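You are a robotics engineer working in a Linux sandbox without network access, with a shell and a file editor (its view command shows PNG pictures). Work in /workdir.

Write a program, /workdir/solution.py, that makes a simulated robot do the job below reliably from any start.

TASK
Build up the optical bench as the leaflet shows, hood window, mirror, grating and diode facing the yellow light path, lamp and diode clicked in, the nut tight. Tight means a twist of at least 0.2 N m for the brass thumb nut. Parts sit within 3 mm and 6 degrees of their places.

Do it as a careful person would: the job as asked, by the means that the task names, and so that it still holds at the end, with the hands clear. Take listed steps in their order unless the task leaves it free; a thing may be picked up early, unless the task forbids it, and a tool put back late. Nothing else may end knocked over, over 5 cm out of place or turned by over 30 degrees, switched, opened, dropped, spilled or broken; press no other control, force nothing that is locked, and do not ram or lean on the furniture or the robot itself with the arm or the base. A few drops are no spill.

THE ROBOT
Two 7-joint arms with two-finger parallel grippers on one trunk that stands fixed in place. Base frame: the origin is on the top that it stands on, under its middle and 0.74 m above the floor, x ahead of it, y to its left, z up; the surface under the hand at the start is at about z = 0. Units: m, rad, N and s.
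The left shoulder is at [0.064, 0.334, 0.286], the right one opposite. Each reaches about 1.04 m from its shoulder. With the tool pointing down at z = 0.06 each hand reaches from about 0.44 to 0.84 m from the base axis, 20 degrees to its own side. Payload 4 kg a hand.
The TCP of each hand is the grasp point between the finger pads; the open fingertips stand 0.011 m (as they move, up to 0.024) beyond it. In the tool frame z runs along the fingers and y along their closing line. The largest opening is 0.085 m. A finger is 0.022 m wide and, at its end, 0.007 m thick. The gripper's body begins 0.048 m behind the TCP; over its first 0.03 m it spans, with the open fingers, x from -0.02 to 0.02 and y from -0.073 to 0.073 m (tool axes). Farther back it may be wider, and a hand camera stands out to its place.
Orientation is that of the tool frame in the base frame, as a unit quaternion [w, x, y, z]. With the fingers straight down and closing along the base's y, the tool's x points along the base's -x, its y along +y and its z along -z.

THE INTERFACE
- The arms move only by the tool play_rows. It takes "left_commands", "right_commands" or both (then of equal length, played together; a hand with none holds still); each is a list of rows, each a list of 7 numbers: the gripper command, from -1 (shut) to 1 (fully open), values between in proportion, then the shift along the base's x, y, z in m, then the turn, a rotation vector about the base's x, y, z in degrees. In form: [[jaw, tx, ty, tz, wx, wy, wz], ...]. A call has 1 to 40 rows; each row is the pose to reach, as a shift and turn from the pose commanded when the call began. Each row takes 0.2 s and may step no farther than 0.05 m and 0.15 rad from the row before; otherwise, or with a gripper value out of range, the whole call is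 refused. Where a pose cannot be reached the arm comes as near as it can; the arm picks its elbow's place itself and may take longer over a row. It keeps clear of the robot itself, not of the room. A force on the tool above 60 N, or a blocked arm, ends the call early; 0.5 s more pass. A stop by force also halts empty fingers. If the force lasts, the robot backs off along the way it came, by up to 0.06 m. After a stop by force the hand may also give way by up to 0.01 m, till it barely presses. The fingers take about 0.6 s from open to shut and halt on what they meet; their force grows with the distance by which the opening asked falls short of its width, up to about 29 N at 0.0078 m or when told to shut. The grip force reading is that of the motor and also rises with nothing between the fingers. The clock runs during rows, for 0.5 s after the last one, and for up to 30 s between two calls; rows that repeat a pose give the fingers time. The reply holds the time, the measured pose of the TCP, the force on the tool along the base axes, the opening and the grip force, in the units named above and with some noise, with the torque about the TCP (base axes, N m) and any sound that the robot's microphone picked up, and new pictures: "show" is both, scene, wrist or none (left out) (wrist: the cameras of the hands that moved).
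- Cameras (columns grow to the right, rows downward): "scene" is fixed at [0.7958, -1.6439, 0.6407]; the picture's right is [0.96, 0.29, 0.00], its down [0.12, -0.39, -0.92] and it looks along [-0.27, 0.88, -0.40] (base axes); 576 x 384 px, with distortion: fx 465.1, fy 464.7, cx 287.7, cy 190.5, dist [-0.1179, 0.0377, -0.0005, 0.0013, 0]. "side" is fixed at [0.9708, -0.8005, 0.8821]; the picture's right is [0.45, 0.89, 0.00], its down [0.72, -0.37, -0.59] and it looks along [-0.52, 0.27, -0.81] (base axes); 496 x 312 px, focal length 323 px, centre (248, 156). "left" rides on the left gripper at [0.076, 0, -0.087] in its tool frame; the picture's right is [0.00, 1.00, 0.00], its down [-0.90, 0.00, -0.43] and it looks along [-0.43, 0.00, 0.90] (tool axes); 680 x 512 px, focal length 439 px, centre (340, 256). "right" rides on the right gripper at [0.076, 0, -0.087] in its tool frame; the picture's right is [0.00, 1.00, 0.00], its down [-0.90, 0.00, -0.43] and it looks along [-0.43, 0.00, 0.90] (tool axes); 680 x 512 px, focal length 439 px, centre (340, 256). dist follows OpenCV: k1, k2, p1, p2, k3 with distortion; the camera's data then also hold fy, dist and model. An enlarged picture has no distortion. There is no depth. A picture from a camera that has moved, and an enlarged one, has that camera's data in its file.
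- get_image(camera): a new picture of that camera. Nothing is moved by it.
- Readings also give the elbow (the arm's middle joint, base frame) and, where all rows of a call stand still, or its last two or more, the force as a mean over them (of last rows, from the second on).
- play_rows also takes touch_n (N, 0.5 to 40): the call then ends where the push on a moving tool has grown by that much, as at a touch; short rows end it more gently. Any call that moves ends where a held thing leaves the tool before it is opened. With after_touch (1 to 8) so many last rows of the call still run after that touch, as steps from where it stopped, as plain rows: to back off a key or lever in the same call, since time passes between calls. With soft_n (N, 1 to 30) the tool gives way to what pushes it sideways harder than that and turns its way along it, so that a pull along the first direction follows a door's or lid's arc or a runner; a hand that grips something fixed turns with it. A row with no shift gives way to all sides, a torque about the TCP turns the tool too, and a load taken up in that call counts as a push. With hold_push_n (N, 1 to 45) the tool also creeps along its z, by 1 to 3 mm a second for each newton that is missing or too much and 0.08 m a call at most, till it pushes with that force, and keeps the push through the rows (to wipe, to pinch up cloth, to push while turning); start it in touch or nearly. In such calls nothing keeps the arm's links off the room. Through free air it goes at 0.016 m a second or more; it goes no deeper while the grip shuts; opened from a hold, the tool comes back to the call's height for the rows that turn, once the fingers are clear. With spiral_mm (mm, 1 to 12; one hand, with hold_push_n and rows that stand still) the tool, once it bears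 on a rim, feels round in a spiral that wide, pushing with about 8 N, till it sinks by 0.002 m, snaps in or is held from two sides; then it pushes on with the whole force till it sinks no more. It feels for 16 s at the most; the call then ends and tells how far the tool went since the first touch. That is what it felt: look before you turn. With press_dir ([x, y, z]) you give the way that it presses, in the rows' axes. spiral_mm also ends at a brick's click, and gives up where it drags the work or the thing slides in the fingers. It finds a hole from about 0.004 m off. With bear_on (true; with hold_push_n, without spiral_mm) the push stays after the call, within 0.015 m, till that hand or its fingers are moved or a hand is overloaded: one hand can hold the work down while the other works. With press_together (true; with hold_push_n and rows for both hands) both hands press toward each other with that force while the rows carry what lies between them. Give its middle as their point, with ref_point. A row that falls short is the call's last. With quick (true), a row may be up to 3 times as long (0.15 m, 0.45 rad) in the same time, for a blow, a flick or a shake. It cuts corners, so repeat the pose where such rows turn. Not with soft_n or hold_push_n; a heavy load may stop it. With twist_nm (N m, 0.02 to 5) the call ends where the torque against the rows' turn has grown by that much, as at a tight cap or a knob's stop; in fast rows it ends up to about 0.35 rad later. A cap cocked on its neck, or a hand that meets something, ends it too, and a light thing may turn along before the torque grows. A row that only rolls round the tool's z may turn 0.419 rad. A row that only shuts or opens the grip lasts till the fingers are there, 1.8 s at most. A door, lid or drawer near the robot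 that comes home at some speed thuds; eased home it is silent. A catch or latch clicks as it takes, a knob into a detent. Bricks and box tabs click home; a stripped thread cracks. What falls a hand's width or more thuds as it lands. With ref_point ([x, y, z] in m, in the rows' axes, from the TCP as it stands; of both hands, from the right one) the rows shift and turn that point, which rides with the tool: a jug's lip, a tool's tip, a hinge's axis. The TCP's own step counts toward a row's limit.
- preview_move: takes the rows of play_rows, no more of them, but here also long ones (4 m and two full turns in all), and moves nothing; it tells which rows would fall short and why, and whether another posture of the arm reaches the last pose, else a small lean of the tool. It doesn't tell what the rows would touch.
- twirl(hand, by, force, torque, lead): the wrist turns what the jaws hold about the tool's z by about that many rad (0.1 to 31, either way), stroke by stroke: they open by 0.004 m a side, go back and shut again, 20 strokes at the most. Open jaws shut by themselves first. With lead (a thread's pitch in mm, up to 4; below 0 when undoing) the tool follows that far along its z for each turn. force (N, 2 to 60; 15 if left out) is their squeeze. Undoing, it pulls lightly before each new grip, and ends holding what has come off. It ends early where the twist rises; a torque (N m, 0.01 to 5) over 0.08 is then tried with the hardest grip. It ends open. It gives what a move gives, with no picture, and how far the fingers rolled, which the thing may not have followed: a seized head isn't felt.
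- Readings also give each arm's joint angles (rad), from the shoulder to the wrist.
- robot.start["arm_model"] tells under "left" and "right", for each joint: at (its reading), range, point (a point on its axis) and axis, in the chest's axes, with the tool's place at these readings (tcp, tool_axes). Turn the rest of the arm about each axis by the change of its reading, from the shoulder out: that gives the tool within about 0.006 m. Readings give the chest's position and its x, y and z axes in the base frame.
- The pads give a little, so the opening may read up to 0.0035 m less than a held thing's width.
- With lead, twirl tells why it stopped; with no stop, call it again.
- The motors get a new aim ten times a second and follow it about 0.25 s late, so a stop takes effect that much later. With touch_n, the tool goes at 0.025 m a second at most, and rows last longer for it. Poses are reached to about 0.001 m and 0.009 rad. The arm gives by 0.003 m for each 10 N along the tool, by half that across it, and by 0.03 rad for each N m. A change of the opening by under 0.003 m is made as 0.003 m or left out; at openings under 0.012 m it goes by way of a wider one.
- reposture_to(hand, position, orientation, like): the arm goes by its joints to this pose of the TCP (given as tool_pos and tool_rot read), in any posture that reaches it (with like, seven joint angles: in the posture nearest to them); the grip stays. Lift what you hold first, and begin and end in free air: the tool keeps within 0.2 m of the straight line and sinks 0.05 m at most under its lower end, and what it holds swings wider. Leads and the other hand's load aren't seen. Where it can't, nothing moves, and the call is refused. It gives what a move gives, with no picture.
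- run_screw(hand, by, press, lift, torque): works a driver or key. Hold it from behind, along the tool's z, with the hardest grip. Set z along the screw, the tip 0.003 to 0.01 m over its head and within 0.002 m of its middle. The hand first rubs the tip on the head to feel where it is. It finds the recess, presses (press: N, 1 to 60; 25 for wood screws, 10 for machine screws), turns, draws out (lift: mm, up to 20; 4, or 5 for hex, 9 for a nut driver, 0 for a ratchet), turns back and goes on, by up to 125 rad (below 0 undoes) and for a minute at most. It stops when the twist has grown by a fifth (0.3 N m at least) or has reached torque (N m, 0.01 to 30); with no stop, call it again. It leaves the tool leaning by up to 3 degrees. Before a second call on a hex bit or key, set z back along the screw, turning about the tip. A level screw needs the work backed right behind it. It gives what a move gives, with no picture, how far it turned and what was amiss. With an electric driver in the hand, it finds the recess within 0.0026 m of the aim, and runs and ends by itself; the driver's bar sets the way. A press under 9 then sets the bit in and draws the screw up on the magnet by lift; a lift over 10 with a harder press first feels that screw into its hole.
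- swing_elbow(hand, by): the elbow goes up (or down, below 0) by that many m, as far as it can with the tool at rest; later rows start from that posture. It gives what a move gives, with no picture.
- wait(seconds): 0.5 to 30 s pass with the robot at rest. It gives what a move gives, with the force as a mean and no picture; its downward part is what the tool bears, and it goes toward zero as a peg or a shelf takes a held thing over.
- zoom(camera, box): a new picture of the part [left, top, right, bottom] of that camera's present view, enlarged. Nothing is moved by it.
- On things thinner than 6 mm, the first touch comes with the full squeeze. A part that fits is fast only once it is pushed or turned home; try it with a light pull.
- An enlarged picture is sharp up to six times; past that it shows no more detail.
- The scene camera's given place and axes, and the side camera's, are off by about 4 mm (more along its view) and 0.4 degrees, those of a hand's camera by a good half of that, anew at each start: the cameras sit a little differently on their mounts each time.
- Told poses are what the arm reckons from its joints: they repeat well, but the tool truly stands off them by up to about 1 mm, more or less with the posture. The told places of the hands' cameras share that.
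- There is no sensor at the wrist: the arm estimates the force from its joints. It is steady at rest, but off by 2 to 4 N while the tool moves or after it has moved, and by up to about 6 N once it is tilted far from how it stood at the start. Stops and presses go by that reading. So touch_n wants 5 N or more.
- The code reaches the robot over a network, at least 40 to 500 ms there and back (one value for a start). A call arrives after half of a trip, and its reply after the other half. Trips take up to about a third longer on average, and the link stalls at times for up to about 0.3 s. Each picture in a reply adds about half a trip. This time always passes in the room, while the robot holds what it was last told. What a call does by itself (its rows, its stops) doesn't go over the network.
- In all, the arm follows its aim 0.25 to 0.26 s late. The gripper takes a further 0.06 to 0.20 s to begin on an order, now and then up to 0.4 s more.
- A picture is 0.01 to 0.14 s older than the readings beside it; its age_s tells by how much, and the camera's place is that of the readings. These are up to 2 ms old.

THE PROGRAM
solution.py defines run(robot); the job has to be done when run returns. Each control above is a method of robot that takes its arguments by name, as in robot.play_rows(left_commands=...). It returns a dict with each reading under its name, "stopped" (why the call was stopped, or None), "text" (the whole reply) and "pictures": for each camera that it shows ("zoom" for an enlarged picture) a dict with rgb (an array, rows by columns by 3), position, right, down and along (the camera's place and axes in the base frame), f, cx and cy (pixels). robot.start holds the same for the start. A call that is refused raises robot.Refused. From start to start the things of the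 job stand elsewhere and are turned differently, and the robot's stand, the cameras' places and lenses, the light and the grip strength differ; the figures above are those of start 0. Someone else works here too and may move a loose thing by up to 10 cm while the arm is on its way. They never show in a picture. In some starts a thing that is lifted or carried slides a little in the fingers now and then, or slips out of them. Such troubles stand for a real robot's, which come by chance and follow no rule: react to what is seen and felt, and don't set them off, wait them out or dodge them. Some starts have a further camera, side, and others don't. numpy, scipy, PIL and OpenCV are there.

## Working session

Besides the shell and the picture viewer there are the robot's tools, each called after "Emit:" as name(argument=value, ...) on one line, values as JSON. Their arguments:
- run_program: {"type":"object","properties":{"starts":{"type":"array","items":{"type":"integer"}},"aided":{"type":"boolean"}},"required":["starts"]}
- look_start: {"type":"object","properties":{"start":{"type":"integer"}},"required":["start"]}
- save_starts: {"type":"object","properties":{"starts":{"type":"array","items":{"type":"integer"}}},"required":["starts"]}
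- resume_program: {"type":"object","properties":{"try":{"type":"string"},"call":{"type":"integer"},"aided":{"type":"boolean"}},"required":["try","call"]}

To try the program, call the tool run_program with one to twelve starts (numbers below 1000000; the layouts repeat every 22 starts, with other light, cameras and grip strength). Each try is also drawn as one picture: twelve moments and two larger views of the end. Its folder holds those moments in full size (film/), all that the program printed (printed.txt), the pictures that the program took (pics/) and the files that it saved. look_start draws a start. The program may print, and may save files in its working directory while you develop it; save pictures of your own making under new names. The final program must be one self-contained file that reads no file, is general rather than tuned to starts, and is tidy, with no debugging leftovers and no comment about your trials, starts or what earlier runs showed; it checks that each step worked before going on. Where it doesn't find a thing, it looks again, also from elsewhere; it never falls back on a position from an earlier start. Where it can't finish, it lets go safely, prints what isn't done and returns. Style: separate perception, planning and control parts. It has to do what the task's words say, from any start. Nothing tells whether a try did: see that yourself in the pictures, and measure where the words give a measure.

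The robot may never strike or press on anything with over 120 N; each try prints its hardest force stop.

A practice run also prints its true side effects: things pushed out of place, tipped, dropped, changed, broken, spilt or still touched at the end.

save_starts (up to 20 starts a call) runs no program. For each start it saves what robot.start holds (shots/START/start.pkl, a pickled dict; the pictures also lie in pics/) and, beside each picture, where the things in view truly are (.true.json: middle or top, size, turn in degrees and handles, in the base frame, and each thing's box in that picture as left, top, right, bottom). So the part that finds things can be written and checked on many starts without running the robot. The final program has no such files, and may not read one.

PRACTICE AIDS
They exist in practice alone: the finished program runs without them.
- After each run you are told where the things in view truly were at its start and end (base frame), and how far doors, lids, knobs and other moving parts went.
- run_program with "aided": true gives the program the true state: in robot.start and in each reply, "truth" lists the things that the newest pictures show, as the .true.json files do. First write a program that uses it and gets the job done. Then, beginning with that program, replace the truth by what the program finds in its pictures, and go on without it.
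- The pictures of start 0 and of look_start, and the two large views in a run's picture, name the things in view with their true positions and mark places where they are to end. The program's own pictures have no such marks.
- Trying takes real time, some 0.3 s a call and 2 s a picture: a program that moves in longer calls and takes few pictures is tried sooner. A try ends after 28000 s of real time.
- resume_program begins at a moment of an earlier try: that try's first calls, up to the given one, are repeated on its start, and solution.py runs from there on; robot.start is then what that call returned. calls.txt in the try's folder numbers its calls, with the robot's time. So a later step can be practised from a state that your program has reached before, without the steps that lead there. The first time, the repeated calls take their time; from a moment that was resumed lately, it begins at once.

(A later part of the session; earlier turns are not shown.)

```bash
cd /workdir; cat dev/src/44_plan.py dev/src/50_arm.py
```

```text
Pick = collections.namedtuple("Pick", "tool grip width spare cost")


def level_spin(part, T):
    """A round part's pose, turned about its axis so that its y is level."""
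    if part.is_round and abs(T[2, 2]) < 0.999:
        return T @ pose(about(2, np.arctan2(-T[2, 1], -T[2, 0])))
    return T


def cheapest(costs, exact, batch=96, most=4000):
    """The index and value of the least sum of costs and exact(indices), which is never below zero."""
    order, best = np.argsort(costs)[:min(np.isfinite(costs).sum(), most)], (None, np.inf)
    for start in range(0, len(order), batch):
        index = order[start:start + batch]
        if costs[index[0]] >= best[1] - 0.05:
            break
        sums = costs[index] + exact(index)
        if sums.min() < best[1]:
            best = index[sums.argmin()], sums.min()
    return best


def shortest_way(costs, exact):
    """The cheapest chain of nodes from 0 to 1.  An edge's cost grows by exact(i, j) once it is looked at."""
    is_known = np.eye(len(costs), dtype=bool)
    while True:
        totals, before = dijkstra(costs, indices=0, return_predecessors=True)
        if np.isinf(totals[1]):
            return None
        chain = [1]
        while chain[0]:
            chain.insert(0, before[chain[0]])
        unknown = [edge for edge in zip(chain, chain[1:]) if not is_known[edge]]
        if not unknown:
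            return chain
        i, j = unknown[-1]
        is_known[i, j] = is_known[j, i] = True
        costs[i, j] = costs[j, i] = costs[i, j] + exact(i, j)


class Planner:
    """Chooses grasps, places, views and routes for the working arm."""

    REGRASP = 3.0
    # Extra cost, spare opening in mm, least gap in mm, and turns that the closing fingers may give the part.
    MARGINS = ((0, 9, 0.5, [0]), (2, 5.5, -0.3, [0]), (3, 14, 0.3, [-0.2, 0.2]), (5, 18, 0, [-0.4, 0.4]), (7, 5, -2.5, [0]))

    def __init__(self, scene, limb, idle_balls):
        self.scene, self.limb, self.rng = scene, limb, np.random.default_rng(0)
        heights = np.arange(0, 0.9, 0.05)
        uprights = np.vstack([grid([x], [y], heights[heights < top]) for x, y, top in ((0, 0, 0.9), (0.06, 0.33, 0.3), (0.06, -0.33, 0.3))])
        self.fixed = np.vstack([idle_balls[0], uprights]), np.append(idle_balls[1], np.full(len(uprights), 0.068))

    # ---- clearance and reach

    def _gaps(self, centres, radii, but=None):
        """The least gap of each group of balls to the things on the table and to the rest of the robot."""
        large = radii > 15 * MM
        bulk = centres[..., large, :]
        squares = dot(bulk, bulk)[..., None] - 2 * bulk @ self.fixed[0].T + dot(self.fixed[0], self.fixed[0])
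        gaps = np.sqrt(np.maximum(squares, 0)) - self.fixed[1] - radii[large, None]
        return np.minimum(self.scene.gaps(centres, radii, but).min(-1), gaps.min((-1, -2), initial=1))

    def hand_gaps(self, T, openings, but=None):
        return self._gaps(*hand_balls(T, openings), but)

    def part_gaps(self, part, T):
        return self._gaps(carry(T, part.shape.points[part.shape.order[:40]]), np.full(40, 3 * MM), part)

    def arm_gaps(self, q):
        centres, radii = self.limb.balls(q)
        return self._gaps(centres[..., 3:, :], radii[3:])

    def best_posture(self, T):
        """The best postures for the tool poses, and how awkward they are."""
        q = self.limb.postures(T)
        costs = self.limb.strain(q) + 0.8 * Limb.SWIVELS ** 2
        best = np.take_along_axis(q, costs.argmin(-1)[..., None, None], -2)[..., 0, :]
        return best, costs.min(-1) + 0.1 * np.isinf(costs).sum(-1)

    def reach_cost(self, T):
        q, costs = self.best_posture(T)
        return costs + gap_cost(self.arm_gaps(q) / 8, 0.5 * MM)

    def work_cost(self, part, T, widths, rise, least, spare=SPARE):
        """The cost of working at the tool poses: the open hand comes or goes along its fingers, the full one upright."""
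        costs, widths = np.zeros(len(T)), np.broadcast_to(widths, len(T))
        for back, up, wider in ((0, 0, spare), (0, 0, 0), (HOVER, 0, spare), (0, rise, 0),
                                (0.012, 0, spare), (0.03, 0, spare), (0, 0.012, 0), (0, 0.03, 0)):
            k = np.flatnonzero(np.isfinite(costs))
            gaps = self.hand_gaps(shifted(drawn_back(T[k], back), up * Z), widths[k] + wider, part)
            costs[k] = np.maximum(costs[k], gap_cost(gaps, least))
        for there in (T, drawn_back(T, HOVER), shifted(T, rise * Z)):
            k = np.flatnonzero(np.isfinite(costs))
            costs[k] += self.reach_cost(there[k]) / 2
        return costs

    # ---- grasps and places

    def seat_costs(self, part, grips, widths, least):
        """The cost of seating the part with each of the grips, and the part's pose for it."""
        twins = part.twins[::1 if len(grips) == 1 or not part.is_round else 2]
        seats = self.scene.bench @ part.seat @ twins
        T = seats[:, None] @ grips
        costs = lean_cost(T, 1.0)
        k = np.isfinite(costs)
        costs[k] += self.work_cost(part, T[k], np.broadcast_to(widths, costs.shape)[k], part.entry + 0.02, least)
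        return costs.min(0), seats[costs.argmin(0)]

    def prospects(self, part, aside):
        """For each grasp of a part, the cost of all that follows it; for each rest, the best grasp and all its cost."""
        grasps = grasps_of(part)
        seat, tilts = np.full(len(grasps.T), np.inf), np.round(np.degrees(tilt_of(grasps.T)) / 7.5)
        for tilt in range(11):
            tried = set()
            for usable in (np.ones(len(seat), bool), *np.isfinite(grasps.bare)):
                index = np.flatnonzero(usable & (tilts == tilt))
                tried.update(index[np.argsort(grasps.cost[index])[:14 if part.is_round else 70]])
            index = np.array(sorted(tried), int)
            if len(index):
                seat[index] = self.seat_costs(part, grasps.T[index], grasps.width[index], 0.5 * MM)[0]
        onward = seat
        for _ in range(4):
            totals = grasps.bare + grasps.cost + onward + self.REGRASP
            onward = np.minimum(seat, (grasps.bare + totals.min(1)[:, None]).min(0))
        if part in self.scene.unsure:
            totals[1:] = np.inf
        return (grasps.bare + totals.min(1)[:, None]).min(0) if aside else onward, totals

    def choose_grasp(self, part, onward, tool, failures):
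        """The best way to pick up a part from the tool's present pose; the margins shrink till there is one.

        Grasps near the tool poses at which others have failed count as worse.
        """
        grasps, lying = grasps_of(part), level_spin(part, self.scene.poses[part])
        best = None
        for extra, spare, least, skews in self.MARGINS:
            if best and best.cost < (grasps.cost + onward).min() + extra + 3:
                break
            frames = (turned(lying, np.multiply.outer(skews, Z), carry(lying, part.shape.middle[None])[0])[:, None] @ part.twins).reshape(-1, 4, 4)
            which, index = np.nonzero(np.isfinite(onward) & (frames[:, 2, :3] @ grasps.T[:, :3, 2].T < -np.cos(STEEPEST))
                                      & (np.abs(frames[:, 2, :3] @ grasps.T[:, :3, 1].T) < 0.6))
            T = frames[which] @ grasps.T[index]
            away = angle_between(rot(T), rot(tool)) + 8 * np.linalg.norm(pos(T) - HOVER * rot(T)[..., 2] - pos(tool), axis=1)
            costs = extra + (grasps.cost + onward)[index] + lean_cost(T, 0.6) + 2 * T[:, 2, 1] ** 2 + 0.06 * away + 0.5 * (away > 0.25)
            costs += sum(2.0 * (apart(T, failure) < 0.04) for failure in failures)
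            k, cost = cheapest(costs, lambda k: self.work_cost(part, T[k], grasps.width[index[k]], LIFT, least * MM, spare * MM), most=20000)
            if k is not None and (best is None or cost < best.cost):
                best = Pick(T[k], grasps.T[index[k]], grasps.width[index[k]], spare * MM, cost)
        return best

    def choose_place(self, part, grip, width, totals, tool, aside):
        """Where to put a held part: its pose there and whether that is its seat.  None if there is no such place."""
        seat_cost, seat = (a[0] for a in self.seat_costs(part, grip[None], width, -MM))
        if aside:
            seat_cost = np.inf
        bare = bare_costs(part.rests[:, None] @ part.twins @ grip, width, -0.5 * MM)
        costs = bare.min(1) + totals.min(1)
        for k in np.argsort(costs):
            if costs[k] >= seat_cost:
                break
            rest = part.rests[k] @ part.twins[bare[k].argmin()]
            spot = self._regrasp_spot(part, rest @ grip, width, part.rests[k], totals[k], tool)
            if spot is not None:
                return spot @ rest, False
        return (seat, True) if np.isfinite(seat_cost) else None

    def free_spots(self, part, hand, tool):
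        """Frames on the table, of all turns, at which a part has room; and their costs, given the tool's pose in them."""
        scene, steps = self.scene, np.arange(-0.4, 0.4, 0.02)
        spots = grid(steps, steps, [0.0]) + pos(scene.bench) * (1, 1, 0)
        room = np.min([scene.gaps(spots + h * Z, 0.0, part, table=False) for h in (6 * MM, 20 * MM)], 0) - part.shape.reach
        edge = scene.relief.under(spots, scene.relief.table)
        costs = (np.where((room > 0) & (edge > 0.06) & scene.relief.under(spots, scene.relief.on_table), 0, np.inf)
                 + 30 * np.maximum(0.025 - room, 0) + 12 * np.maximum(0.13 - edge, 0)
                 + 1.2 * np.linalg.norm(spots - pos(tool), axis=1) + 0.8 * np.linalg.norm(spots - pos(scene.bench), axis=1))
        places = pose(about(2, np.arange(16) * np.pi / 8), spots[:, None]).reshape(-1, 4, 4)
        return places, costs.repeat(16) + 0.06 * angle_between(rot(places) @ rot(hand), rot(tool))

    def _regrasp_spot(self, part, hand, width, rest, totals, tool):
        """A free spot where a part can be set down in one of its rests and taken up anew."""
        grasps, (places, costs) = grasps_of(part), self.free_spots(part, hand, tool)
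        order = np.argsort(totals)[:np.isfinite(totals).sum()]
        again = rest @ grasps.T[order]
        kinds = np.sort(np.unique(np.round(rot(again)[:, 2, ::2] * 5), axis=0, return_index=True)[1])[:5]

        def both_ways(k):
            down, up = self.work_cost(part, places[k] @ hand, width, LIFT, -0.6 * MM), np.full(len(k), self.REGRASP + 2)
            for kind in kinds:
                extra = totals[order[kind]] - totals[order[0]]
                i = np.flatnonzero(np.isfinite(down) & (up > extra + 0.5))
                up[i] = np.minimum(up[i], extra + self.work_cost(part, places[k[i]] @ again[kind], grasps.width[order[kind]], LIFT, 0.0))
            return down + up

        best, _ = cheapest(costs, both_ways)
        return None if best is None else places[best]

    def drop_off(self, part, grip, width, tool):
        """A tool pose, leaning as the present one does, at which a held part touches a free spot; None if none is."""
        hand = shifted(tool, -carry(tool @ inverse(grip), part.shape.middle[None])[0] * (1, 1, 0)
                       - lowest(part.shape, tool @ inverse(grip)) * Z)
        hand = shifted(hand, max(3 * MM - table_gaps(hand, width + SPARE), 0) * Z)
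        places, costs = self.free_spots(part, hand, tool)
        best, _ = cheapest(costs, lambda k: self.work_cost(part, places[k] @ hand, width, LIFT, 0.0))
        return None if best is None else places[best] @ hand

    # ---- routes

    def arrival(self, q, goal, then):
        """The best posture at a tool pose from which the arm can go on to further poses; None if there is none."""
        rows = np.concatenate([[goal] * 3, *(blend(a, b, np.arange(1, 4) / 3) for a, b in zip([goal, *then], then))])
        postures, misses = (a[2:] for a in self.limb.track(self.limb.postures(goal), rows))
        room = self.limb.room(postures).min(0)
        costs = (8 * np.maximum(0.29 - room, 0) ** 2 + 0.8 * Limb.SWIVELS ** 2 + 0.1 * np.abs(postures[0] - q).max(-1)
                 + gap_cost(self.arm_gaps(postures).min(0) / 8, 0))
        costs[(misses.max(0) > 2 * MM) | (room < -0.04)] = np.inf
        return postures[0, costs.argmin()] if np.isfinite(costs.min()) else None

    def route(self, q, last, opening, load=None):
        """Postures between which the joints can go straight from q to the last one; None if no way is clear.

        A load is a part and the tool's pose in its frame.  It is kept low and over the table.
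        """
        limb, relief = self.limb, self.scene.relief

        def gaps_at(postures):
            T = limb.tool(postures)
            gaps = np.minimum(self.hand_gaps(T, opening), self.arm_gaps(postures) + 4 * MM)
            return np.minimum(gaps, self.part_gaps(load[0], T @ inverse(load[1]))) if load else gaps

        ends, bases = np.array([q, last]), np.array([q, last, (q + last) / 2])
        raised = shifted(limb.tool(bases), np.multiply.outer([[0.03], [0.07], [0.13], [0.2], [0.3]], Z))
        vias = limb.track(bases, raised)[0].reshape(-1, 7)
        vias = np.concatenate([vias, vias.repeat(3, 0) + self.rng.normal(0, 0.3, (3 * len(vias), 7))])
        nodes = np.concatenate([ends, vias[(limb.room(vias) > -0.04) & (gaps_at(vias) > 0.01)][:36]])
        end_gaps, end_tools = gaps_at(ends), limb.tool(ends)

        def risk(i, j):
            postures = limb.between(nodes[i], nodes[j])
            T, gaps = limb.tool(postures), gaps_at(postures)
            if (gaps < np.minimum((end_gaps - 1.5 * MM + 0.1 * apart(T[:, None], end_tools)).min(1), 0.01)).any():
                return np.inf
            fall = 0.6 * T[:, 2, 3] + 0.3 * (relief.under(pos(T), relief.table) < 0.05) if load else 0
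            return (0.35 * np.clip(1 - gaps / 0.035, 0, None) ** 2 + fall).sum()

        chain = shortest_way(1.2 + 3 * np.abs(nodes[:, None] - nodes).max(-1), risk)
        return chain and [stop for i, j in zip(chain, chain[1:]) for stop in self._stops(nodes[i], nodes[j])]

    def _stops(self, a, b):
        """Cuts the way between two postures in pieces on which the tool strays little from a straight line."""
        path = pos(self.limb.tool(np.linspace(a, b, 15)))
        stray = np.linalg.norm(path - np.linspace(path[0], path[-1], 15), axis=1).max()
        if stray < 0.13 and path[:, 2].min() > path[[0, -1], 2].min() - 0.03:
            return [b]
        return self._stops(a, (a + b) / 2) + self._stops((a + b) / 2, b)


class Lookout:
    """Chooses poses for the open hand, one after the other, from which its camera shows a round area from new sides."""

    def __init__(self, planner, sample_view, centre, span, heights, rng, facing=None):
        count, camera = 3000, sample_view.camera
        offsets = grid(*[np.linspace(-span, span, 23 if span > 0.2 else 7)] * 2, [0.0])
        offsets = offsets[np.linalg.norm(offsets, axis=1) <= span]
        self.spots, self.weights = centre + offsets, 1.0 + 3 * (np.linalg.norm(offsets, axis=1) < 0.25 * span)
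        lean, yaw, side = rng.uniform(-np.pi, np.pi, (3, count))
        places = heading(side) * max(0.8 * span, 0.8 * heights[1]) * np.sqrt(rng.random((count, 1)))
        T = pose(spin(heading(lean) * rng.uniform(0, 0.75, (count, 1))) @ about(2, yaw) @ DOWN,
                 centre * (1, 1, 0) + places + rng.uniform(*heights, (count, 1)) * Z)
        T = T[camera.pixels(T, self.spots[::len(offsets) // 30 + 1])[1].mean(1) > 0.1]
        T = T[planner.best_posture(T)[1] < 0.9][:700]
        self.T = T[planner.hand_gaps(T, Hand.WIDEST) > 0.012]
        self.postures, self.costs = planner.best_posture(self.T)[0], np.minimum(planner.reach_cost(self.T), 2.5)
        uv, inside = camera.pixels(self.T, self.spots)
        column, row = np.moveaxis(np.clip(uv, 0, camera.size - 1).astype(int), -1, 0)
        ways = pos(self.T @ camera.mount)[:, None] - self.spots
        self.ways = unit(ways).astype(np.float32)
        self.worth = (inside & sample_view.past_hand[row, column]) * np.minimum(1, (heights[0] + 0.22) / np.linalg.norm(ways, axis=-1)) ** 3
        if facing is not None:
            self.worth *= np.clip(self.ways @ facing, 0, 0.6)

    def next(self, q):
        """The next pose for the arm at a posture; None if none shows anything."""
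        gains = self.worth @ self.weights * (1 - 0.4 * self.costs) * (1 - 0.1 * np.abs(self.postures - q).max(-1))
        if gains.max(initial=0) <= 0:
            return None
        best = gains.argmax()
        seen = self.worth[best] > 0
        self.weights[seen] *= 0.65
        self.worth[:, seen] *= np.minimum(1, ((self.ways[:, seen] - self.ways[best, seen]) ** 2).sum(-1) / 0.3)
        return self.T[best]

    def note(self, view):
        """Loses interest in the spots at which a view shows bare ground."""
        uv, _, shown = view.shows(self.spots)
        self.weights[shown & (sample(blurred(view.has("table", "floor"), 45), uv) > 0.9)] *= 0.4


# ======================================================================================
# Control
# ======================================================================================

SIDES = ("left", "right")


class Trouble(Exception):
    """A step did not work out; the job looks again and retries."""


class Arm:
    """One arm with its gripper and camera."""

    def __init__(self, robot, side):
        self.robot, self.side, self.limb = robot, side, Limb(side)
        self.camera = Camera(robot.start["pictures"][side])
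        self.clicks = 0
        self.note(robot.start)
        self.asked, self.first_view = Hand.WIDEST, self.view(robot.start["pictures"][side])

    def note(self, reply):
        w, *xyz = reply[self.side + "_tool_rot"]
        self.T = pose(Rotation.from_quat([*xyz, w]).as_matrix(), reply[self.side + "_tool_pos"])
        self.q = np.array(reply[self.side + "_joint angles"])
        self.opening = max(reply[self.side + "_grip_width"], 0.0)
        self.stopped = reply.get("stopped")
        self.clicks += bool(re.search("heard:.*(snap|click)", reply.get("text") or ""))

    def call(self, name, **arguments):
        """Calls one of the robot's controls; tells whether it ran to its end."""
        try:
            self.note(getattr(self.robot, name)(**arguments))
        except self.robot.Refused as refusal:
            raise Trouble(f"the robot refused {name}: {refusal}") from None
        return not self.stopped

    def play(self, poses, origin=None, **options):
        """Goes through the tool poses, one for each row.  The origin is the commanded pose, if the arm has given way."""
        poses, origin = np.asarray(poses), self.T if origin is None else origin
        rows = np.column_stack([np.full(len(poses), np.clip(2 * self.asked / Hand.WIDEST - 1, -1, 1)), pos(poses) - pos(origin),
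                                np.degrees(spin_of(rot(poses) @ rot(origin).T))])
        return self.call("play_rows", **{self.side + "_commands": rows.tolist()}, **options)

    def move(self, T, step=0.015, **options):
        """Goes straight to a tool pose, in rows of about this length."""
        rows = max(np.linalg.norm(pos(T) - pos(self.T)) / step, angle_between(rot(T), rot(self.T)) / 0.06)
        rows = int(np.clip(np.ceil(rows), 1, 39))
        return self.play(blend(self.T, T, np.append(np.arange(1, rows + 1) / rows, 1)), **options)

    def grip(self, opening):
        self.asked = min(opening, Hand.WIDEST)
        self.play([self.T] * 2)

    def reposture(self, q):
        """Takes the joints straight to a posture; if the robot won't, the tool takes the same way in rows."""
        T = self.limb.tool(q)
        *xyz, w = Rotation.from_matrix(rot(T)).as_quat().tolist()
        try:
            self.call("reposture_to", hand=self.side, position=pos(T).tolist(), orientation=[w, *xyz], like=q.tolist())
        except Trouble:
            rows = self.limb.tool(self.limb.between(self.q, q))
            all(self.play(piece) for piece in np.array_split(rows, len(rows) // 40 + 1))
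        if self.stopped or apart(self.T, T) > 0.012:
            raise Trouble(f"a move fell short: {self.stopped}")

    def press(self, T, force, origin):
        """Pushes straight down from a tool pose with about this force, going by how the arm gives, and comes back."""
        give = -0.15 * MM * force * (Z + T[2, 2] * rot(T)[:, 2])
        self.play(shifted(T, np.outer([0.2, 0.4, 0.6, 0.8, 1, 1, 1, 0.5, 0, 0], give)), origin)

    def view(self, picture):
        return self.camera.view(picture, self.T, self.opening, self.limb.links(self.q))

    def look(self, target=None, radius=0.0):
        """A picture from the hand, enlarged to a ball round the target if one is given."""
        camera = self.camera
        reach = np.inf if target is None else radius * camera.f / np.linalg.norm(target - pos(self.T @ camera.mount))
        if reach > 0.48 * camera.size[1]:
            return self.view(self.robot.get_image(camera=self.side)["pictures"][self.side])
        half = camera.size / camera.size[1] * max(reach, camera.size[1] / 12)
        middle = np.clip(camera.pixels(self.T, target[None])[0][0], half, camera.size - half)
        box = np.concatenate([middle - half, middle + half]).round().astype(int)
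        return self.view(self.robot.zoom(camera=self.side, box=box.tolist())["pictures"]["zoom"])
```

```bash
cd /workdir; cat dev/src/60_job.py dev/log.py dev/off.py dev/build.py
```

```text
class Job:
    """The steps of the job, each checked, and what to do where one fails."""

    HIGH = 0.36
    SEARCH_ORDER = (LENS, MIRROR, GRATING, DIODE, SLIT, NUT, HOOD, CELL, LAMP)

    def __init__(self, robot):
        self.robot, self.arms = robot, [Arm(robot, side) for side in SIDES]
        self.arm = self.scene = self.planner = self.idle_balls = None
        self.held, self.grip, self.width = None, None, 0.0
        self.done, self.rng = set(), np.random.default_rng(0)

    # ---- getting about

    def rise(self, arm):
        arm.move(shifted(arm.T, max(self.HIGH - arm.T[2, 3], 0) * Z), 0.03)

    def choose_arm(self, arm):
        """Parks the other arm high up and lifts this one."""
        if arm is self.arm:
            return
        self.arm, (idle,) = arm, (other for other in self.arms if other is not arm)
        self.rise(idle)
        way = (pos(idle.T) - idle.limb.shoulder) * idle.limb.mirror
        q = np.array([np.arctan2(way[1], way[0]), -0.1, 0, 1.05, 0, 1.75, np.clip(idle.q[6], -2.8, 2.8)])
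        with contextlib.suppress(Trouble):
            idle.reposture(idle.limb.tool(q), q)
        (links, girths), (centres, radii) = idle.limb.balls(idle.q), hand_balls(idle.T, Hand.WIDEST)
        self.idle_balls = np.vstack([links, centres[radii > 0.015]]), np.append(girths, radii[radii > 0.015])
        self.rise(arm)

    def start_scene(self, centre):
        self.scene = Scene(centre)
        self.planner = Planner(self.scene, self.arm.limb, self.idle_balls)

    def follow_route(self, goal, then=()):
        """Takes the tool to a pose by a clear way; tells whether there is one."""
        arm = self.arm
        load = self.held and (self.held, self.grip)
        calls = self.planner.route(arm.q, arm.T, goal, max(arm.opening, arm.asked), load, then)
        for rows in calls or ():
            if not arm.play(rows) or arm.off(rows[-1]) > 0.015:
                raise Trouble(f"a move fell short: {arm.stopped}")
        return calls is not None

    def go(self, goal, then=()):
        """Takes the tool to a pose from which it can go on to further ones, by way of a new posture if need be."""
        if self.follow_route(goal, then):
            return
        for high, above, q in self.planner.detours(self.arm.T, goal):
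            if self.follow_route(high):
                self.arm.reposture(above, q)
                if self.follow_route(goal, then):
                    return
        raise Trouble("there is no clear way for the arm")

    def look_round(self, centre, span, count, heights, facing=None):
        """Yields views of a round area from several sides."""
        lookout = Lookout(self.planner, self.arm.first_view, centre, span, heights, self.rng, facing)
        self.arm.asked = Hand.WIDEST
        for _ in range(3 * count):
            T = lookout.next(self.arm.T) if count else None
            if T is None:
                return
            if self.follow_route(T):
                view, count = self.arm.look(centre, 1.2 * span), count - 1
                lookout.note(view)
                yield view

    # ---- finding things

    def find_bench(self):
        """Chooses the arm on the bench's side; gives the bench's rough pose and a view of it from that hand."""
        fixed = {name: picture for name, picture in self.robot.start["pictures"].items() if name not in SIDES}
        views = [arm.first_view for arm in self.arms]
        for _ in range(3):
            hints = sorted(map(find_bench, views + list(map(fixed_view, fixed.values()))), key=lambda found: -found[0])
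            for place in (pos(T) for share, T in hints if share > 0.08):
                self.choose_arm(self.arms[SIDES.index("left" if place[1] > 0 else "right")])
                self.start_scene(place)
                for view in self.look_round(place, 0.2, 3, (0.335, 0.36)):
                    share, bench = find_bench(view)
                    if share > 0.3:
                        return bench, view
            fixed = {name: self.robot.get_image(camera=name)["pictures"][name] for name in fixed}
            views = [arm.look() for arm in self.arms]
        raise Trouble("the bench is nowhere to be seen")

    def survey(self):
        """Finds the bench, the caddies, the parts and whatever else stands about."""
        bench, first = self.find_bench()
        camera, centre = self.arm.camera, pos(bench) + PLATE * MM * Z
        camera.balance(first, bench)
        self.start_scene(centre)
        views = [first, *self.look_round(centre, 0.48, 10, (0.335, 0.345))]
        self.scene.bench = calibrate(camera, views, bench, np.array([4, 4, 3, 3, 2, 2, 1, 1, 0.7, 0.5, 0.5, 0.4]) * MM)
        self.scene.caddies = find_caddies(views, centre)
        self.take_stock(views, self.SEARCH_ORDER, centre, 0.52)

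    def take_stock(self, views, parts, centre, span):
        """Looks for parts in views, and clears the space that these see through."""
        scene = self.scene
        for searched in (parts, ()):
            for view in views:
                scene.relief.carve(view, scene.things())
            for part in searched:
                scene.find(part, views, centre, span)

    def search(self, part):
        """Looks for a part ever more widely round where it last was."""
        scene, home = self.scene, pos(self.scene.bench)
        last = [scene.middle(part)] * 2 if part in scene.poses else []
        scene.poses.pop(part, None)
        for centre, span, count, heights in [*zip(last, (0.13, 0.26), (3, 5), ((0.16, 0.28), (0.25, 0.35))), (home, 0.52, 9, (0.3, 0.36))]:
            self.take_stock(list(self.look_round(centre, span, count, heights)), [part], centre, span)
            if part in scene.poses:
                return
        raise Trouble(f"the {part.name} is nowhere to be seen")

    def search_bench(self):
        """Finds the bench again after it has been moved."""
        views = list(self.look_round(pos(self.scene.bench), 0.22, 3, (0.28, 0.35)))
        share, bench = max(map(find_bench, views), key=lambda found: found[0], default=(0, None))
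        if share < 0.2:
            raise Trouble("the bench is not where it was")
        self.scene.move_bench(fit(BENCH, bench[None], views, CLOSE, freedom=FLAT)[0])

    def look_at(self, part):
        return self.arm.look(self.scene.middle(part), part.shape.reach + 0.012)

    def check_held(self, view):
        """Notes how the part sits between the fingers."""
        grip = self.scene.follow_held(self.held, self.arm.T, self.grip, view) if self.is_gripping() else None
        if grip is None:
            raise Trouble(f"the {self.held.name} is not in the hand as it should be")
        self.grip = grip

    def is_gripping(self):
        return -4.5 * MM < self.arm.opening - self.width < 2.5 * MM

    # ---- taking and setting down

    def pick(self, part, onward):
        """Takes a part up."""
        arm, scene, is_fresh = self.arm, self.scene, False
        for _ in range(6):
            pick = self.planner.choose_grasp(part, onward, arm.T)
            if pick is None:
                return False
            hover, lifted = drawn_back(pick.tool, HOVER), shifted(pick.tool, LIFT * Z)
            arm.asked = pick.width + pick.spare
            if is_fresh and arm.off(hover) < 0.03:
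                break
            self.go(hover, [pick.tool, lifted])
            is_fresh = scene.follow(part, [self.look_at(part)])
            if not is_fresh:
                self.search(part)
        else:
            raise Trouble(f"the {part.name} can't be made out")
        arm.move(drawn_back(pick.tool, 0.8 * HOVER))
        if arm.move(drawn_back(pick.tool, 0.02), 0.005, touch_n=10):
            arm.move(pick.tool, 0.002, touch_n=8)
        if arm.off(pick.tool) > 4 * MM:
            arm.move(hover)
            raise Trouble(f"the hand met something on its way to the {part.name}")
        arm.grip(0.0)
        self.width = pick.width
        if not self.is_gripping():
            self.let_go(pick.width + pick.spare)
            raise Trouble(f"the fingers did not close on the {part.name}")
        self.held, self.grip = part, pick.grip
        self.done.discard(part)
        del scene.poses[part]
        arm.move(lifted, 0.008)
        self.check_held(arm.look(carry(arm.T @ inverse(self.grip), part.shape.middle[None])[0], part.shape.reach + 0.01))
        return True

    def let_go(self, opening):
        """Opens the fingers and draws them back."""
        arm = self.arm
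        if self.held:
            self.scene.poses[self.held], self.held = arm.T @ inverse(self.grip), None
        arm.grip(opening)
        arm.move(drawn_back(arm.T, HOVER), 0.01)

    def set_down(self, place):
        """Stands the held part on the table."""
        arm, part = self.arm, self.held
        goal = place @ self.grip
        self.go(shifted(goal, 0.025 * Z), [goal, drawn_back(goal, HOVER)])
        self.check_held(arm.look(carry(arm.T @ inverse(self.grip), part.shape.middle[None])[0], part.shape.reach + 0.01))
        goal = place @ self.grip
        arm.move(shifted(goal, 0.012 * Z))
        arm.move(shifted(goal, -0.3 * MM * Z), 1.5 * MM, touch_n=6)
        self.let_go(self.width + SPARE)
        if part in self.scene.unsure:
            self.search_face(part)

    def search_face(self, part):
        """Finds out which way up a part stands."""
        centre = self.scene.middle(part)
        views = list(self.look_round(centre, 0.04, 2, (0.1, 0.22), self.scene.poses[part][:3, 0]))
        if views:
            self.scene.poses[part] = search(part, self.scene.poses[part][None], views, self.scene.things(but=part))[0][0]
        self.scene.unsure.discard(part)

    def seat(self, seat):
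        """Sets the held part in its seat."""
        arm, scene, part = self.arm, self.scene, self.held
        seat = inverse(scene.bench) @ seat
        goal = scene.bench @ seat @ self.grip
        self.go(shifted(goal, (part.entry + 0.02) * Z), [goal, drawn_back(goal, HOVER)])
        for attempt in range(4):
            for _ in range(3):
                held = arm.T @ inverse(self.grip)
                view = arm.look(pos(held), 0.055)
                self.check_held(view)
                if not scene.follow_bench(view, [(part.shape, arm.T @ inverse(self.grip))]):
                    raise Trouble("the bench is not where it was")
                goal = scene.bench @ seat @ self.grip
                above = shifted(goal, (part.entry + 5 * MM) * Z)
                if arm.off(above) < 3 * MM:
                    break
                arm.move(above, 0.005, touch_n=10)
            arm.move(shifted(above, -2 * MM * Z))
            arm.move(shifted(goal, -0.5 * MM * Z), 1.5 * MM, touch_n=8)
            short = arm.T[2, 3] - goal[2, 3]
            if part is NUT:
                return self.tighten()
            if part in (LAMP, DIODE) and short < part.entry - 2.5 * MM:
                return self.click_in(goal)
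            if short < 1.5 * MM:
                return True
            arm.move(above, 0.005)
        raise Trouble(f"the {part.name} does not go into its seat")

    def click_in(self, goal):
        arm = self.arm
        for force in (8, 8, 8):
            arm.move(shifted(arm.T, -6 * MM * Z), 0.8 * MM, touch_n=force)
            if arm.clicks:
                break
        arm.move(goal, 2 * MM)

    def tighten(self):
        pass

    def handle(self, part, aside=False):
        """Takes a part up and puts it in its seat, or down again in a way that leads there."""
        scene = self.scene
        if part not in scene.poses:
            self.search(part)
        aside = aside or part in scene.unsure
        onward, totals = self.planner.prospects(part, aside)
        if not self.pick(part, onward):
            raise Trouble(f"the {part.name} can't be gripped")
        choice = self.planner.choose_place(part, self.grip, self.width, totals, self.arm.T, aside)
        if choice is None:
            raise Trouble(f"there is no place for the {part.name}")
        place, is_seat = choice
        if not is_seat:
            return self.set_down(place)
        self.arm.clicks = 0
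        self.seat(place)
        self.let_go(self.width + SPARE)
        view = self.arm.look(scene.middle(part), 0.05)
        scene.follow_bench(view)
        if scene.follow(part, [view]):
            distance, angle = scene.misfit(part)
            if distance < 2 * MM and angle < 0.07:
                self.done.add(part)

    def recover(self):
        """Frees the hand after a trouble."""
        if self.held:
            if self.is_gripping():
                low = lowest(self.held.shape, self.arm.T @ inverse(self.grip))
                self.arm.move(shifted(self.arm.T, -low * Z), 0.004, touch_n=6)
            self.let_go(self.width + SPARE)

    def run(self):
        self.survey()
        for part in PARTS:
            for _ in range(7):
                if part in self.done:
                    break
                try:
                    self.handle(part)
                except Trouble as trouble:
                    print(trouble)
                    self.recover()
        self.rise(self.arm)
        print("Not done:", [part.name for part in PARTS if part not in self.done])


def run(robot):
    Job(robot).run()
# ---- development only: records replies and logs what the job does
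import pickle,time,os,traceback,resource
np.set_printoptions(precision=2,suppress=True,linewidth=200)
_LOG=None; _CLOCK=[0,0]
def log(*a):
    print('[%d]'%_CLOCK[1],*a,file=_LOG,flush=True)
def _pack(r):
    r=dict(r)
    if r.get('pictures'): r['pictures']={k:{**p,'rgb':cv2.imencode('.png',np.ascontiguousarray(p['rgb']),[cv2.IMWRITE_PNG_COMPRESSION,1])[1]} for k,p in r['pictures'].items()}
    return r
def _unpack(r):
    if r.get('pictures'): r['pictures']={k:{**p,'rgb':cv2.imdecode(p['rgb'],1)} for k,p in r['pictures'].items()}
    return r
def _records(path):
    with open(path,'rb') as f:
        while True:
            try: yield pickle.load(f)
            except EOFError: return
class Ended(BaseException): pass
class Recorder:
    def __init__(self,robot):
        self.robot,self.n,self.Refused,self.start,self.out=robot,0,robot.Refused,robot.start,open('record.pkl','wb')
        pickle.dump(('start',{},_pack(self.start)),self.out)
    def __getattr__(self,name):
        def call(**kw):
            self.n+=1
            try: r=getattr(self.robot,name)(**kw)
            except self.Refused as e: r=str(e)
            pickle.dump((name,kw,r if isinstance(r,str) else _pack(r)),self.out); self.out.flush()
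            if isinstance(r,str): log('REFUSED',name,r); raise self.Refused(r)
            _CLOCK[:]=r.get('clock',_CLOCK[0]),self.n
            return r
        return call
def _wrap(cls,name,after=None,before=None):
    f=getattr(cls,name)
    def g(self,*a,**k):
        if before: before(self,*a,**k)
        t=time.process_time(); r=f(self,*a,**k)
        if after: after(self,r,time.process_time()-t,*a,**k)
        return r
    g.__wrapped__=getattr(f,'__wrapped__',f); setattr(cls,name,g)
mm=lambda v:np.round(np.asarray(v)*1e3,1)
def _delta(part,A,B):
    return '%s %.1fdeg'%(mm(carry(B,part.shape.middle[None])[0]-carry(A,part.shape.middle[None])[0]),np.degrees(np.arccos(min(1,A[:3,2]@B[:3,2])) if part.is_round else angle_between(rot(A),rot(B))))
_M=[0]; _merit=merit
def merit(*a,**k):
    r=_merit(*a,**k); _M[0]=r.max(); return r
_es=edge_support
def edge_support(shape,*a,**k):
    f,d=_es(shape,*a,**k)
    if shape is BENCH: _M[0]=(f/(d+.02)).max()
    return f,d
_old={}
def _move(self,r,t,T,step=0,**o):
    if o or not r: log('  move',' '.join('%s=%s'%(k[:5],v) for k,v in o.items()),'off',mm(pos(self.T)-pos(T)),'F',self.force,'w%.1f'%(self.opening*1e3),(self.stopped or '').split('): ')[-1][:30])
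_wrap(Arm,'move',_move)
def _note(self,r,t,reply):
    extra=[l for l in self.text.split('\n') if l.strip() and not any(l.startswith(k) for k in ('left_','right_','chest','clock'))]
    if extra and _CLOCK[1] and any(w in self.text.lower() for w in ('sound','hear','click','thud','twirl','turned','short','left the')): log('  TEXT',' | '.join(extra)[:400])
_wrap(Arm,'note',_note)
_wrap(Arm,'grip',lambda s,r,t,o:log('  grip %.1f -> %.1f'%(o*1e3,s.opening*1e3),'F',s.force))
_wrap(Arm,'reposture',lambda s,r,t,T,q:log('  reposture',q,s.q))
_wrap(Scene,'find',lambda s,r,t,part,*a:log('find',part.name,r and (mm(s.middle(part)),s.poses[part][2,:3]),'%.1fs'%t))
_wrap(Scene,'follow',lambda s,r,t,part,*a:log(' follow',part.name,r,'m%.2f'%_M[0],_delta(part,_old['T'],s.poses[part]),'low %.1f'%(1e3*lowest(part.shape,s.poses[part])),'misfit %.1f %.1f'%(s.misfit(part)[0]*1e3,np.degrees(s.misfit(part)[1])) if s.misfit(part)[0]<.02 else ''),lambda s,part,*a:_old.update(T=s.poses[part]))
def _held(s,r,t,part,tool,grip,view):
    log(' held',part.name,'m%.2f'%_M[0],'NONE' if r is None else '%s rot %s'%(mm(carry(inverse(r),part.shape.middle[None])[0]-carry(inverse(grip),part.shape.middle[None])[0]),np.degrees(spin_of(rot(r).T@rot(grip))).round(1)))
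_wrap(Scene,'follow_held',_held)
_wrap(Scene,'follow_bench',lambda s,r,t,*a:log(' bench',r,'s%.2f'%_M[0],mm(pos(s.bench)-pos(_old['B'])),'%.2fdeg'%np.degrees(spin_of(rot(s.bench)@rot(_old['B']).T)[2]),'z%.1f'%(s.bench[2,3]*1e3)),lambda s,*a:_old.update(B=s.bench))
_wrap(Planner,'choose_grasp',lambda s,r,t,part,*a:log('grasp',part.name,r and 'w%.0f sp%.0f cost %.1f tilt %.0f/%.0f'%(r.width*1e3,r.spare*1e3,r.cost,np.degrees(tilt_of(r.tool)),np.degrees(tilt_of(r.grip))),'%.1fs'%t))
_wrap(Planner,'choose_place',lambda s,r,t,part,grip,*a:log('place',part.name,r and ('seat' if r[1] else 'rest %s at %s'%(r[0][2,:3],mm(pos(r[0]))),'tilt %.0f'%np.degrees(tilt_of(r[0]@grip))),'%.1fs'%t))
_wrap(Planner,'route',lambda s,r,t,*a:r is None and log('  no route'))
_wrap(Job,'follow_route',lambda s,r,t,goal,*a:r and log('  route q',s.arm.q,'room %.2f off %.1f'%(s.arm.limb.room(s.arm.q),s.arm.off(goal)*1e3)))
def _overlay(name,view,things,others=()):
    im=cv2.resize(view.rgb,None,fx=1.5,fy=1.5,interpolation=cv2.INTER_CUBIC)
    for shape,T in things:
        t=Trace(shape,T[None],view,.5*MM,others)
        for p,s in zip((t.uv+.5)*1.5-.5,t.support): cv2.circle(im,(int(p[0]*4),int(p[1]*4)),7,(0,255,0) if s>.3 else (255,160,0) if s>.12 else (255,0,0),-1,cv2.LINE_AA,2)
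    os.makedirs('dbg',exist_ok=True); cv2.imwrite('dbg/%03d_%s.jpg'%(_CLOCK[1],name),im[...,::-1])
VIEWS={}
_wrap(Scene,'follow',lambda s,r,t,part,views:_overlay('follow',views[0],[(part.shape,s.poses[part])],s.things(part)))
_wrap(Scene,'follow_held',lambda s,r,t,part,tool,grip,view:_overlay('held',view,[(part.shape,tool@inverse(grip if r is None else r))]))
_JOB=[]
_wrap(Job,'__init__',lambda s,r,t,*a:_JOB.append(s))
def _dump(*a,**k):
    job=_JOB[-1]; sc=job.scene
    if sc is None or sc.bench is None: return
    names=lambda v:{p.name for p in v}; rel=sc.relief; os.makedirs('state',exist_ok=True)
    pickle.dump(dict(side=job.arm.side,camera=dict(vars(job.arm.camera)),asked=job.arm.asked,idle=job.idle_balls,held=job.held and job.held.name,grip=job.grip,width=job.width,
        sets={k:names(v) for k,v in vars(job).items() if isinstance(v,set)},unsure=names(sc.unsure),bench=sc.bench,caddies=[(CADDIES.index(a),T) for a,T in sc.caddies],poses={p.name:T for p,T in sc.poses.items()},
        centre=rel.origin+(rel.SPAN,rel.SPAN,0),solid=np.packbits(rel.solid),on_table=rel.on_table,on_floor=rel.on_floor),open('state/%03d.pkl'%_CLOCK[1],'wb'))
_wrap(Arm,'look',_dump); _wrap(Job,'handle',None,_dump)
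def restore(robot,run,n):
    '''The job as it was at call n (or the last saved state before it), and the last view.'''
    recs=_records(f'/workdir/runs/{run}/record.pkl'); first=_unpack(next(recs)[2]); view=None
    class R: start=first
    job=Job(R); k=max(k for k in (int(f[:-4]) for f in os.listdir(f'/workdir/runs/{run}/state')) if k<=n)
    d=pickle.load(open(f'/workdir/runs/{run}/state/{k:03d}.pkl','rb')); by={p.name:p for p in PARTS}
    job.arm=arm=[a for a in job.arms if a.side==d['side']][0]; vars(arm.camera).update(d['camera']); arm.asked=d['asked']; job.idle_balls=d['idle']
    job.held,job.grip,job.width=by.get(d['held']),d['grip'],d['width']
    for key,v in d['sets'].items(): setattr(job,key,{by[x] for x in v})
    job.start_scene(d['centre']); sc=job.scene; sc.unsure={by[x] for x in d['unsure']}; sc.bench=d['bench']; sc.caddies=[(CADDIES[a],T) for a,T in d['caddies']]; sc.poses={by[x]:T for x,T in d['poses'].items()}
    rel=sc.relief; rel.solid=np.unpackbits(d['solid'])[:rel.solid.size].reshape(rel.solid.shape)>0; rel.on_table,rel.on_floor=d['on_table'],d['on_floor']
    for i,(name,kw,r) in enumerate(recs,1):
        if i>n: break
        if isinstance(r,str): continue
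        if name in('zoom','get_image'):
            if i==k: view=arm.view(list(_unpack(r)['pictures'].values())[0])
        elif arm.side+'_tool_pos' in r: Arm.note.__wrapped__(arm,r)
    for a in job.arms: a.robot=robot
    _CLOCK[:]=0,n
    return job,view
_print=print
def print(*a,**k):
    if 'file' not in k and _LOG: log('PRINT',*a)
    _print(*a,**k)
def run(robot):
    global _LOG
    _LOG=open('log.txt','w'); t=time.time()
    try: main(Recorder(robot))
    except Exception: log(traceback.format_exc()); _print(traceback.format_exc()[-600:])
    _print('sim %.0fs real %.0fs cpu %.0fs %dMB'%(_CLOCK[0],time.time()-t,time.process_time(),resource.getrusage(0).ru_maxrss/1024))
def main(robot): Job(robot).run()
exec(open('/workdir/dev/data.py').read())
exec(open('/workdir/dev/log.py').read().replace("_LOG=None","_LOG=sys.stdout").replace("os.makedirs('dbg',exist_ok=True); cv2.imwrite('dbg/","os.makedirs('/tmp/dbg',exist_ok=True); cv2.imwrite('/tmp/dbg/"))
_dump=lambda *a,**k:None
def relief_map(sc,marks=(),k=5,out='/tmp/a.png'):
    rel=sc.relief; h=rel.heights
    im=cv2.applyColorMap(np.uint8(np.clip(np.sqrt(h/0.29),0,1)*255),cv2.COLORMAP_TURBO); im[h==0]=(235,235,235); im[(h==0)&(rel.table>0)]=(200,230,200); im[rel.walls==0]=(0,0,60)
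    im=cv2.resize(im,None,fx=k,fy=k,interpolation=cv2.INTER_NEAREST)
    px=lambda P:(((P[...,:2]-rel.origin[:2])/rel.CELL+.5)*k)[...,::-1].round().astype(np.int32)
    for shape,T in sc.things(): cv2.polylines(im,[cv2.convexHull(px(carry(T,shape.corners)))],True,(0,0,0),1)
    for p in marks: cv2.circle(im,tuple(px(np.asarray(p))),4,(255,0,255),-1)
    return im[::-1,::-1]
import glob,sys
src=''.join(open(f).read() for f in sorted(glob.glob('/workdir/dev/src/*.py')))
extra=''.join('\n\n'+open(f).read() for f in sys.argv[1:])
open('/workdir/solution.py','w').write(src+extra)
```

```bash
cd /workdir; ls runs | tr '\n' ' '; grep -l -i twirl runs/*/log.txt runs/*/printed.txt 2>/dev/null; grep -h -i "twirl\|rolled\|too hard" runs/*/log.txt runs/*/printed.txt 2>/dev/null | cut -c1-700 | head -20; cat dev/x6.py dev/x7.py
```

```text
003_start16 004_start3 005_start1 005_start3 005_start4 006_start3 006_start4 006_start6 007_start0 008_start0 009_start1 009_start2 009_start3 009_start4 009_start5 009_start6 010_start10 010_start11 010_start12 010_start13 010_start14 010_start15 010_start16 010_start17 010_start5 010_start7 010_start8 010_start9 011_start0 011_start11 011_start14 011_start8 012_start0 012_start13 012_start14 012_start2 012_start3 012_start5 012_start8 013_start14 014_start14 015_start0 015_start8 runs/012_start14/log.txt
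runs/013_start14/printed.txt
runs/014_start14/printed.txt
[59] before twirl z82.9 F [ 1.7 -0.1  1.1] w26.0 right joints allow a turn about the tool's z of: [2.269, -5.061] | stopped in row 11 (right hand): the force on the tool changed by as much as was asked; the commanded pose now lies on the row's line, as far along as the tool got
[61] twirl z81.7 F [ 1.1 -0.1  0.1] w38.8 fingers rolled: 12.497 | strokes: 6
[63] twirl z80.0 F [ 0.8 -0.5 -0.6] w38.8 fingers rolled: 14.661 | strokes: 6
[65] twirl z77.8 F [0.7 0.4 0.4] w39.2 fingers rolled: 10.996 | strokes: 6 | stopped: the twist at the wrist rose to the torque asked for
twirl t336.0 z78.5 yaw 3.2 F [ 0.2 -0.2  0.4] M [-0.1, -0.06, -0.09] w39.2 fingers rolled: 11.24 | strokes: 7 | stopped: it turns too hard, or the strokes slip, at about 0.35 N m
twirl t336 z79.7 M -0.16 f 0.1 nut 48.0 bench -120.0 fingers rolled: 11.24 | strokes: 7 | stopped: it turns too hard, or the strokes slip, at about 0.41 N m
twirl 0.10 t347 z79.6 M -0.18 f 0.1 nut 48.0 bench -120.0 fingers rolled: 0.0 | strokes: 2 | stopped: the twist at the wrist rose to the torque asked for
twirl 0.15 t359 z79.5 M -0.11 f 0.0 nut 47.0 bench -120.0 fingers rolled: 0.017 | strokes: 2 | stopped: the twist at the wrist rose to the torque asked for
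twirl 0.20 t371 z79.5 M -0.16 f 0.1 nut 45.0 bench -120.0 fingers rolled: 0.0 | strokes: 2 | stopped: the twist at the wrist rose to the torque asked for
twirl 0.25 t383 z79.3 M -0.08 f 0.2 nut 43.0 bench -120.0 fingers rolled: 0.017 | strokes: 2 | stopped: the twist at the wrist rose to the torque asked for
twirl 0.30 t395 z79.3 M 0.04 f 0.1 nut 43.0 bench -120.0 fingers rolled: 0.017 | strokes: 2 | stopped: the twist at the wrist rose to the torque asked for
twirl 0.30 t406 z79.3 M -0.08 f 0.0 nut 42.0 bench -120.0 fingers rolled: 0.017 | strokes: 2 | stopped: the twist at the wrist rose to the torque asked for
twirl 0.35 t418 z79.2 M -0.11 f 0.1 nut 42.0 bench -120.0 fingers rolled: 0.017 | strokes: 2 | stopped: the twist at the wrist rose to the torque asked for
twirl 0.40 t424 z79.0 M -0.04 f 0.1 nut 42.0 bench -120.0 fingers rolled: 0.506 | strokes: 1
twirl 0.50 t430 z78.8 M -0.12 f 0.0 nut 41.0 bench -120.0 fingers rolled: 0.506 | strokes: 1
twirl 0.60 t437 z79.0 M -0.15 f 0.2 nut 41.0 bench -120.0 fingers rolled: 0.506 | strokes: 1
twirl 0.80 t444 z78.9 M -0.06 f 0.0 nut 41.0 bench -120.0 fingers rolled: 0.506 | strokes: 1
def which_start(robot):
    for s in range(22):
        if pickle.load(open(f'/workdir/shots/{s}/start.pkl','rb'))['right_tool_pos']==robot.start['right_tool_pos']: return s
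def _say(arm,what):
    log(what,'z%.1f'%(arm.T[2,3]*1e3),'F',arm.force,'w%.1f'%(arm.opening*1e3),' | '.join(l for l in arm.text.split('\n') if not l.startswith(('left_','right_','chest','clock'))))
def click_in(self,goal):
    arm=self.arm; T0=arm.T; z=rot(T0)[:,2]
    _say(arm,'before push; goal z %.1f'%(goal[2,3]*1e3))
    if self.held is DIODE and tilt_of(T0)>0.35: return
    for force in (12,18,25,32,40):
        give=0.15*MM*force*(-Z-z[2]*z)
        arm.move(shifted(goal,give),1.0*MM,touch_n=force); _say(arm,'push %d'%force)
        arm.move(goal,2*MM); _say(arm,'back')
        if arm.clicks: break
    self.check_held(arm.look(pos(arm.T@inverse(self.grip)),0.055))
def tighten(self):
    arm=self.arm; _say(arm,'before twirl')
    arm.look(pos(arm.T@inverse(self.grip)),0.03)
    for k in range(5):
        arm.call('twirl',hand=arm.side,by=12.5 if k==0 else 31,force=15,torque=0.3,lead=1.0); _say(arm,'twirl')
        arm.look(pos(arm.T@inverse(self.grip)),0.03)
        if 'twist' in arm.text: break
Job.click_in,Job.tighten=click_in,tighten
def main(robot):
    s=which_start(robot); log(s,os.getcwd())
    job=Job(robot); job.survey()
    which={0:(LAMP,HOOD),5:(LAMP,HOOD),13:(LAMP,HOOD),8:(DIODE,),2:(DIODE,),14:(CELL,NUT),1:(GRATING,),3:(CELL,NUT)}[s]
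    for part in which:
        for _ in range(4):
            if part in job.done: break
            try: job.handle(part)
            except Trouble as e: print(e); job.recover()
    print([p.name for p in job.done])
def main(robot):
    job=Job(robot); arm=job.arms[1]; L=arm.limb
    def go(q):
        q=np.array(q,float); q0=arm.q; t=_CLOCK[0]
        try: arm.reposture(L.tool(q),q)
        except Trouble as e: _print(str(e)[:250])
        _print('max %.2f t %.1f'%(np.abs(q-q0).max(),_CLOCK[0]-t),'dq',arm.q-q,'off %.1f'%(arm.off(L.tool(q))*1e3),mm(pos(arm.T)))
    if robot.start['right_tool_pos'][0]==0.3684:
        _print(arm.q); go([-1.3,0.7,0.6,0.9,-0.8,1.3,1.0])
    else:
        q=np.array([-0.5,0.3,0.3,1.4,-0.1,1.4,-1.0]); go(q)
        for d in ([0.05,0,0,0,0,0,0],[-0.2,0,0,0,0,0,0],[0,0,0,0,0,0,0.5],[0,0,0,0,0,0,1],[0,0,0,0,0,0,2],[-0.5,0,0,0,0,0,0],[1,0,0,0,0,0,0]):
            q=q+d; go(q)
        go([-0.8,0.9,0.6,1.2,-0.5,1.2,1.0]); go([-0.3,0.75,-0.4,1.5,0.3,1.0,1.0]); go([-0.9,1.2,1.0,1.6,-1.0,1.7,0.0]); go([-0.6,0.3,0,1.0,0,1.8,0.0]); go([-0.6,0.3,0,1.0,3.0,-1.8,3.0]);go([-0.6,0.3,0,1.0,0,1.8,0.0])
```

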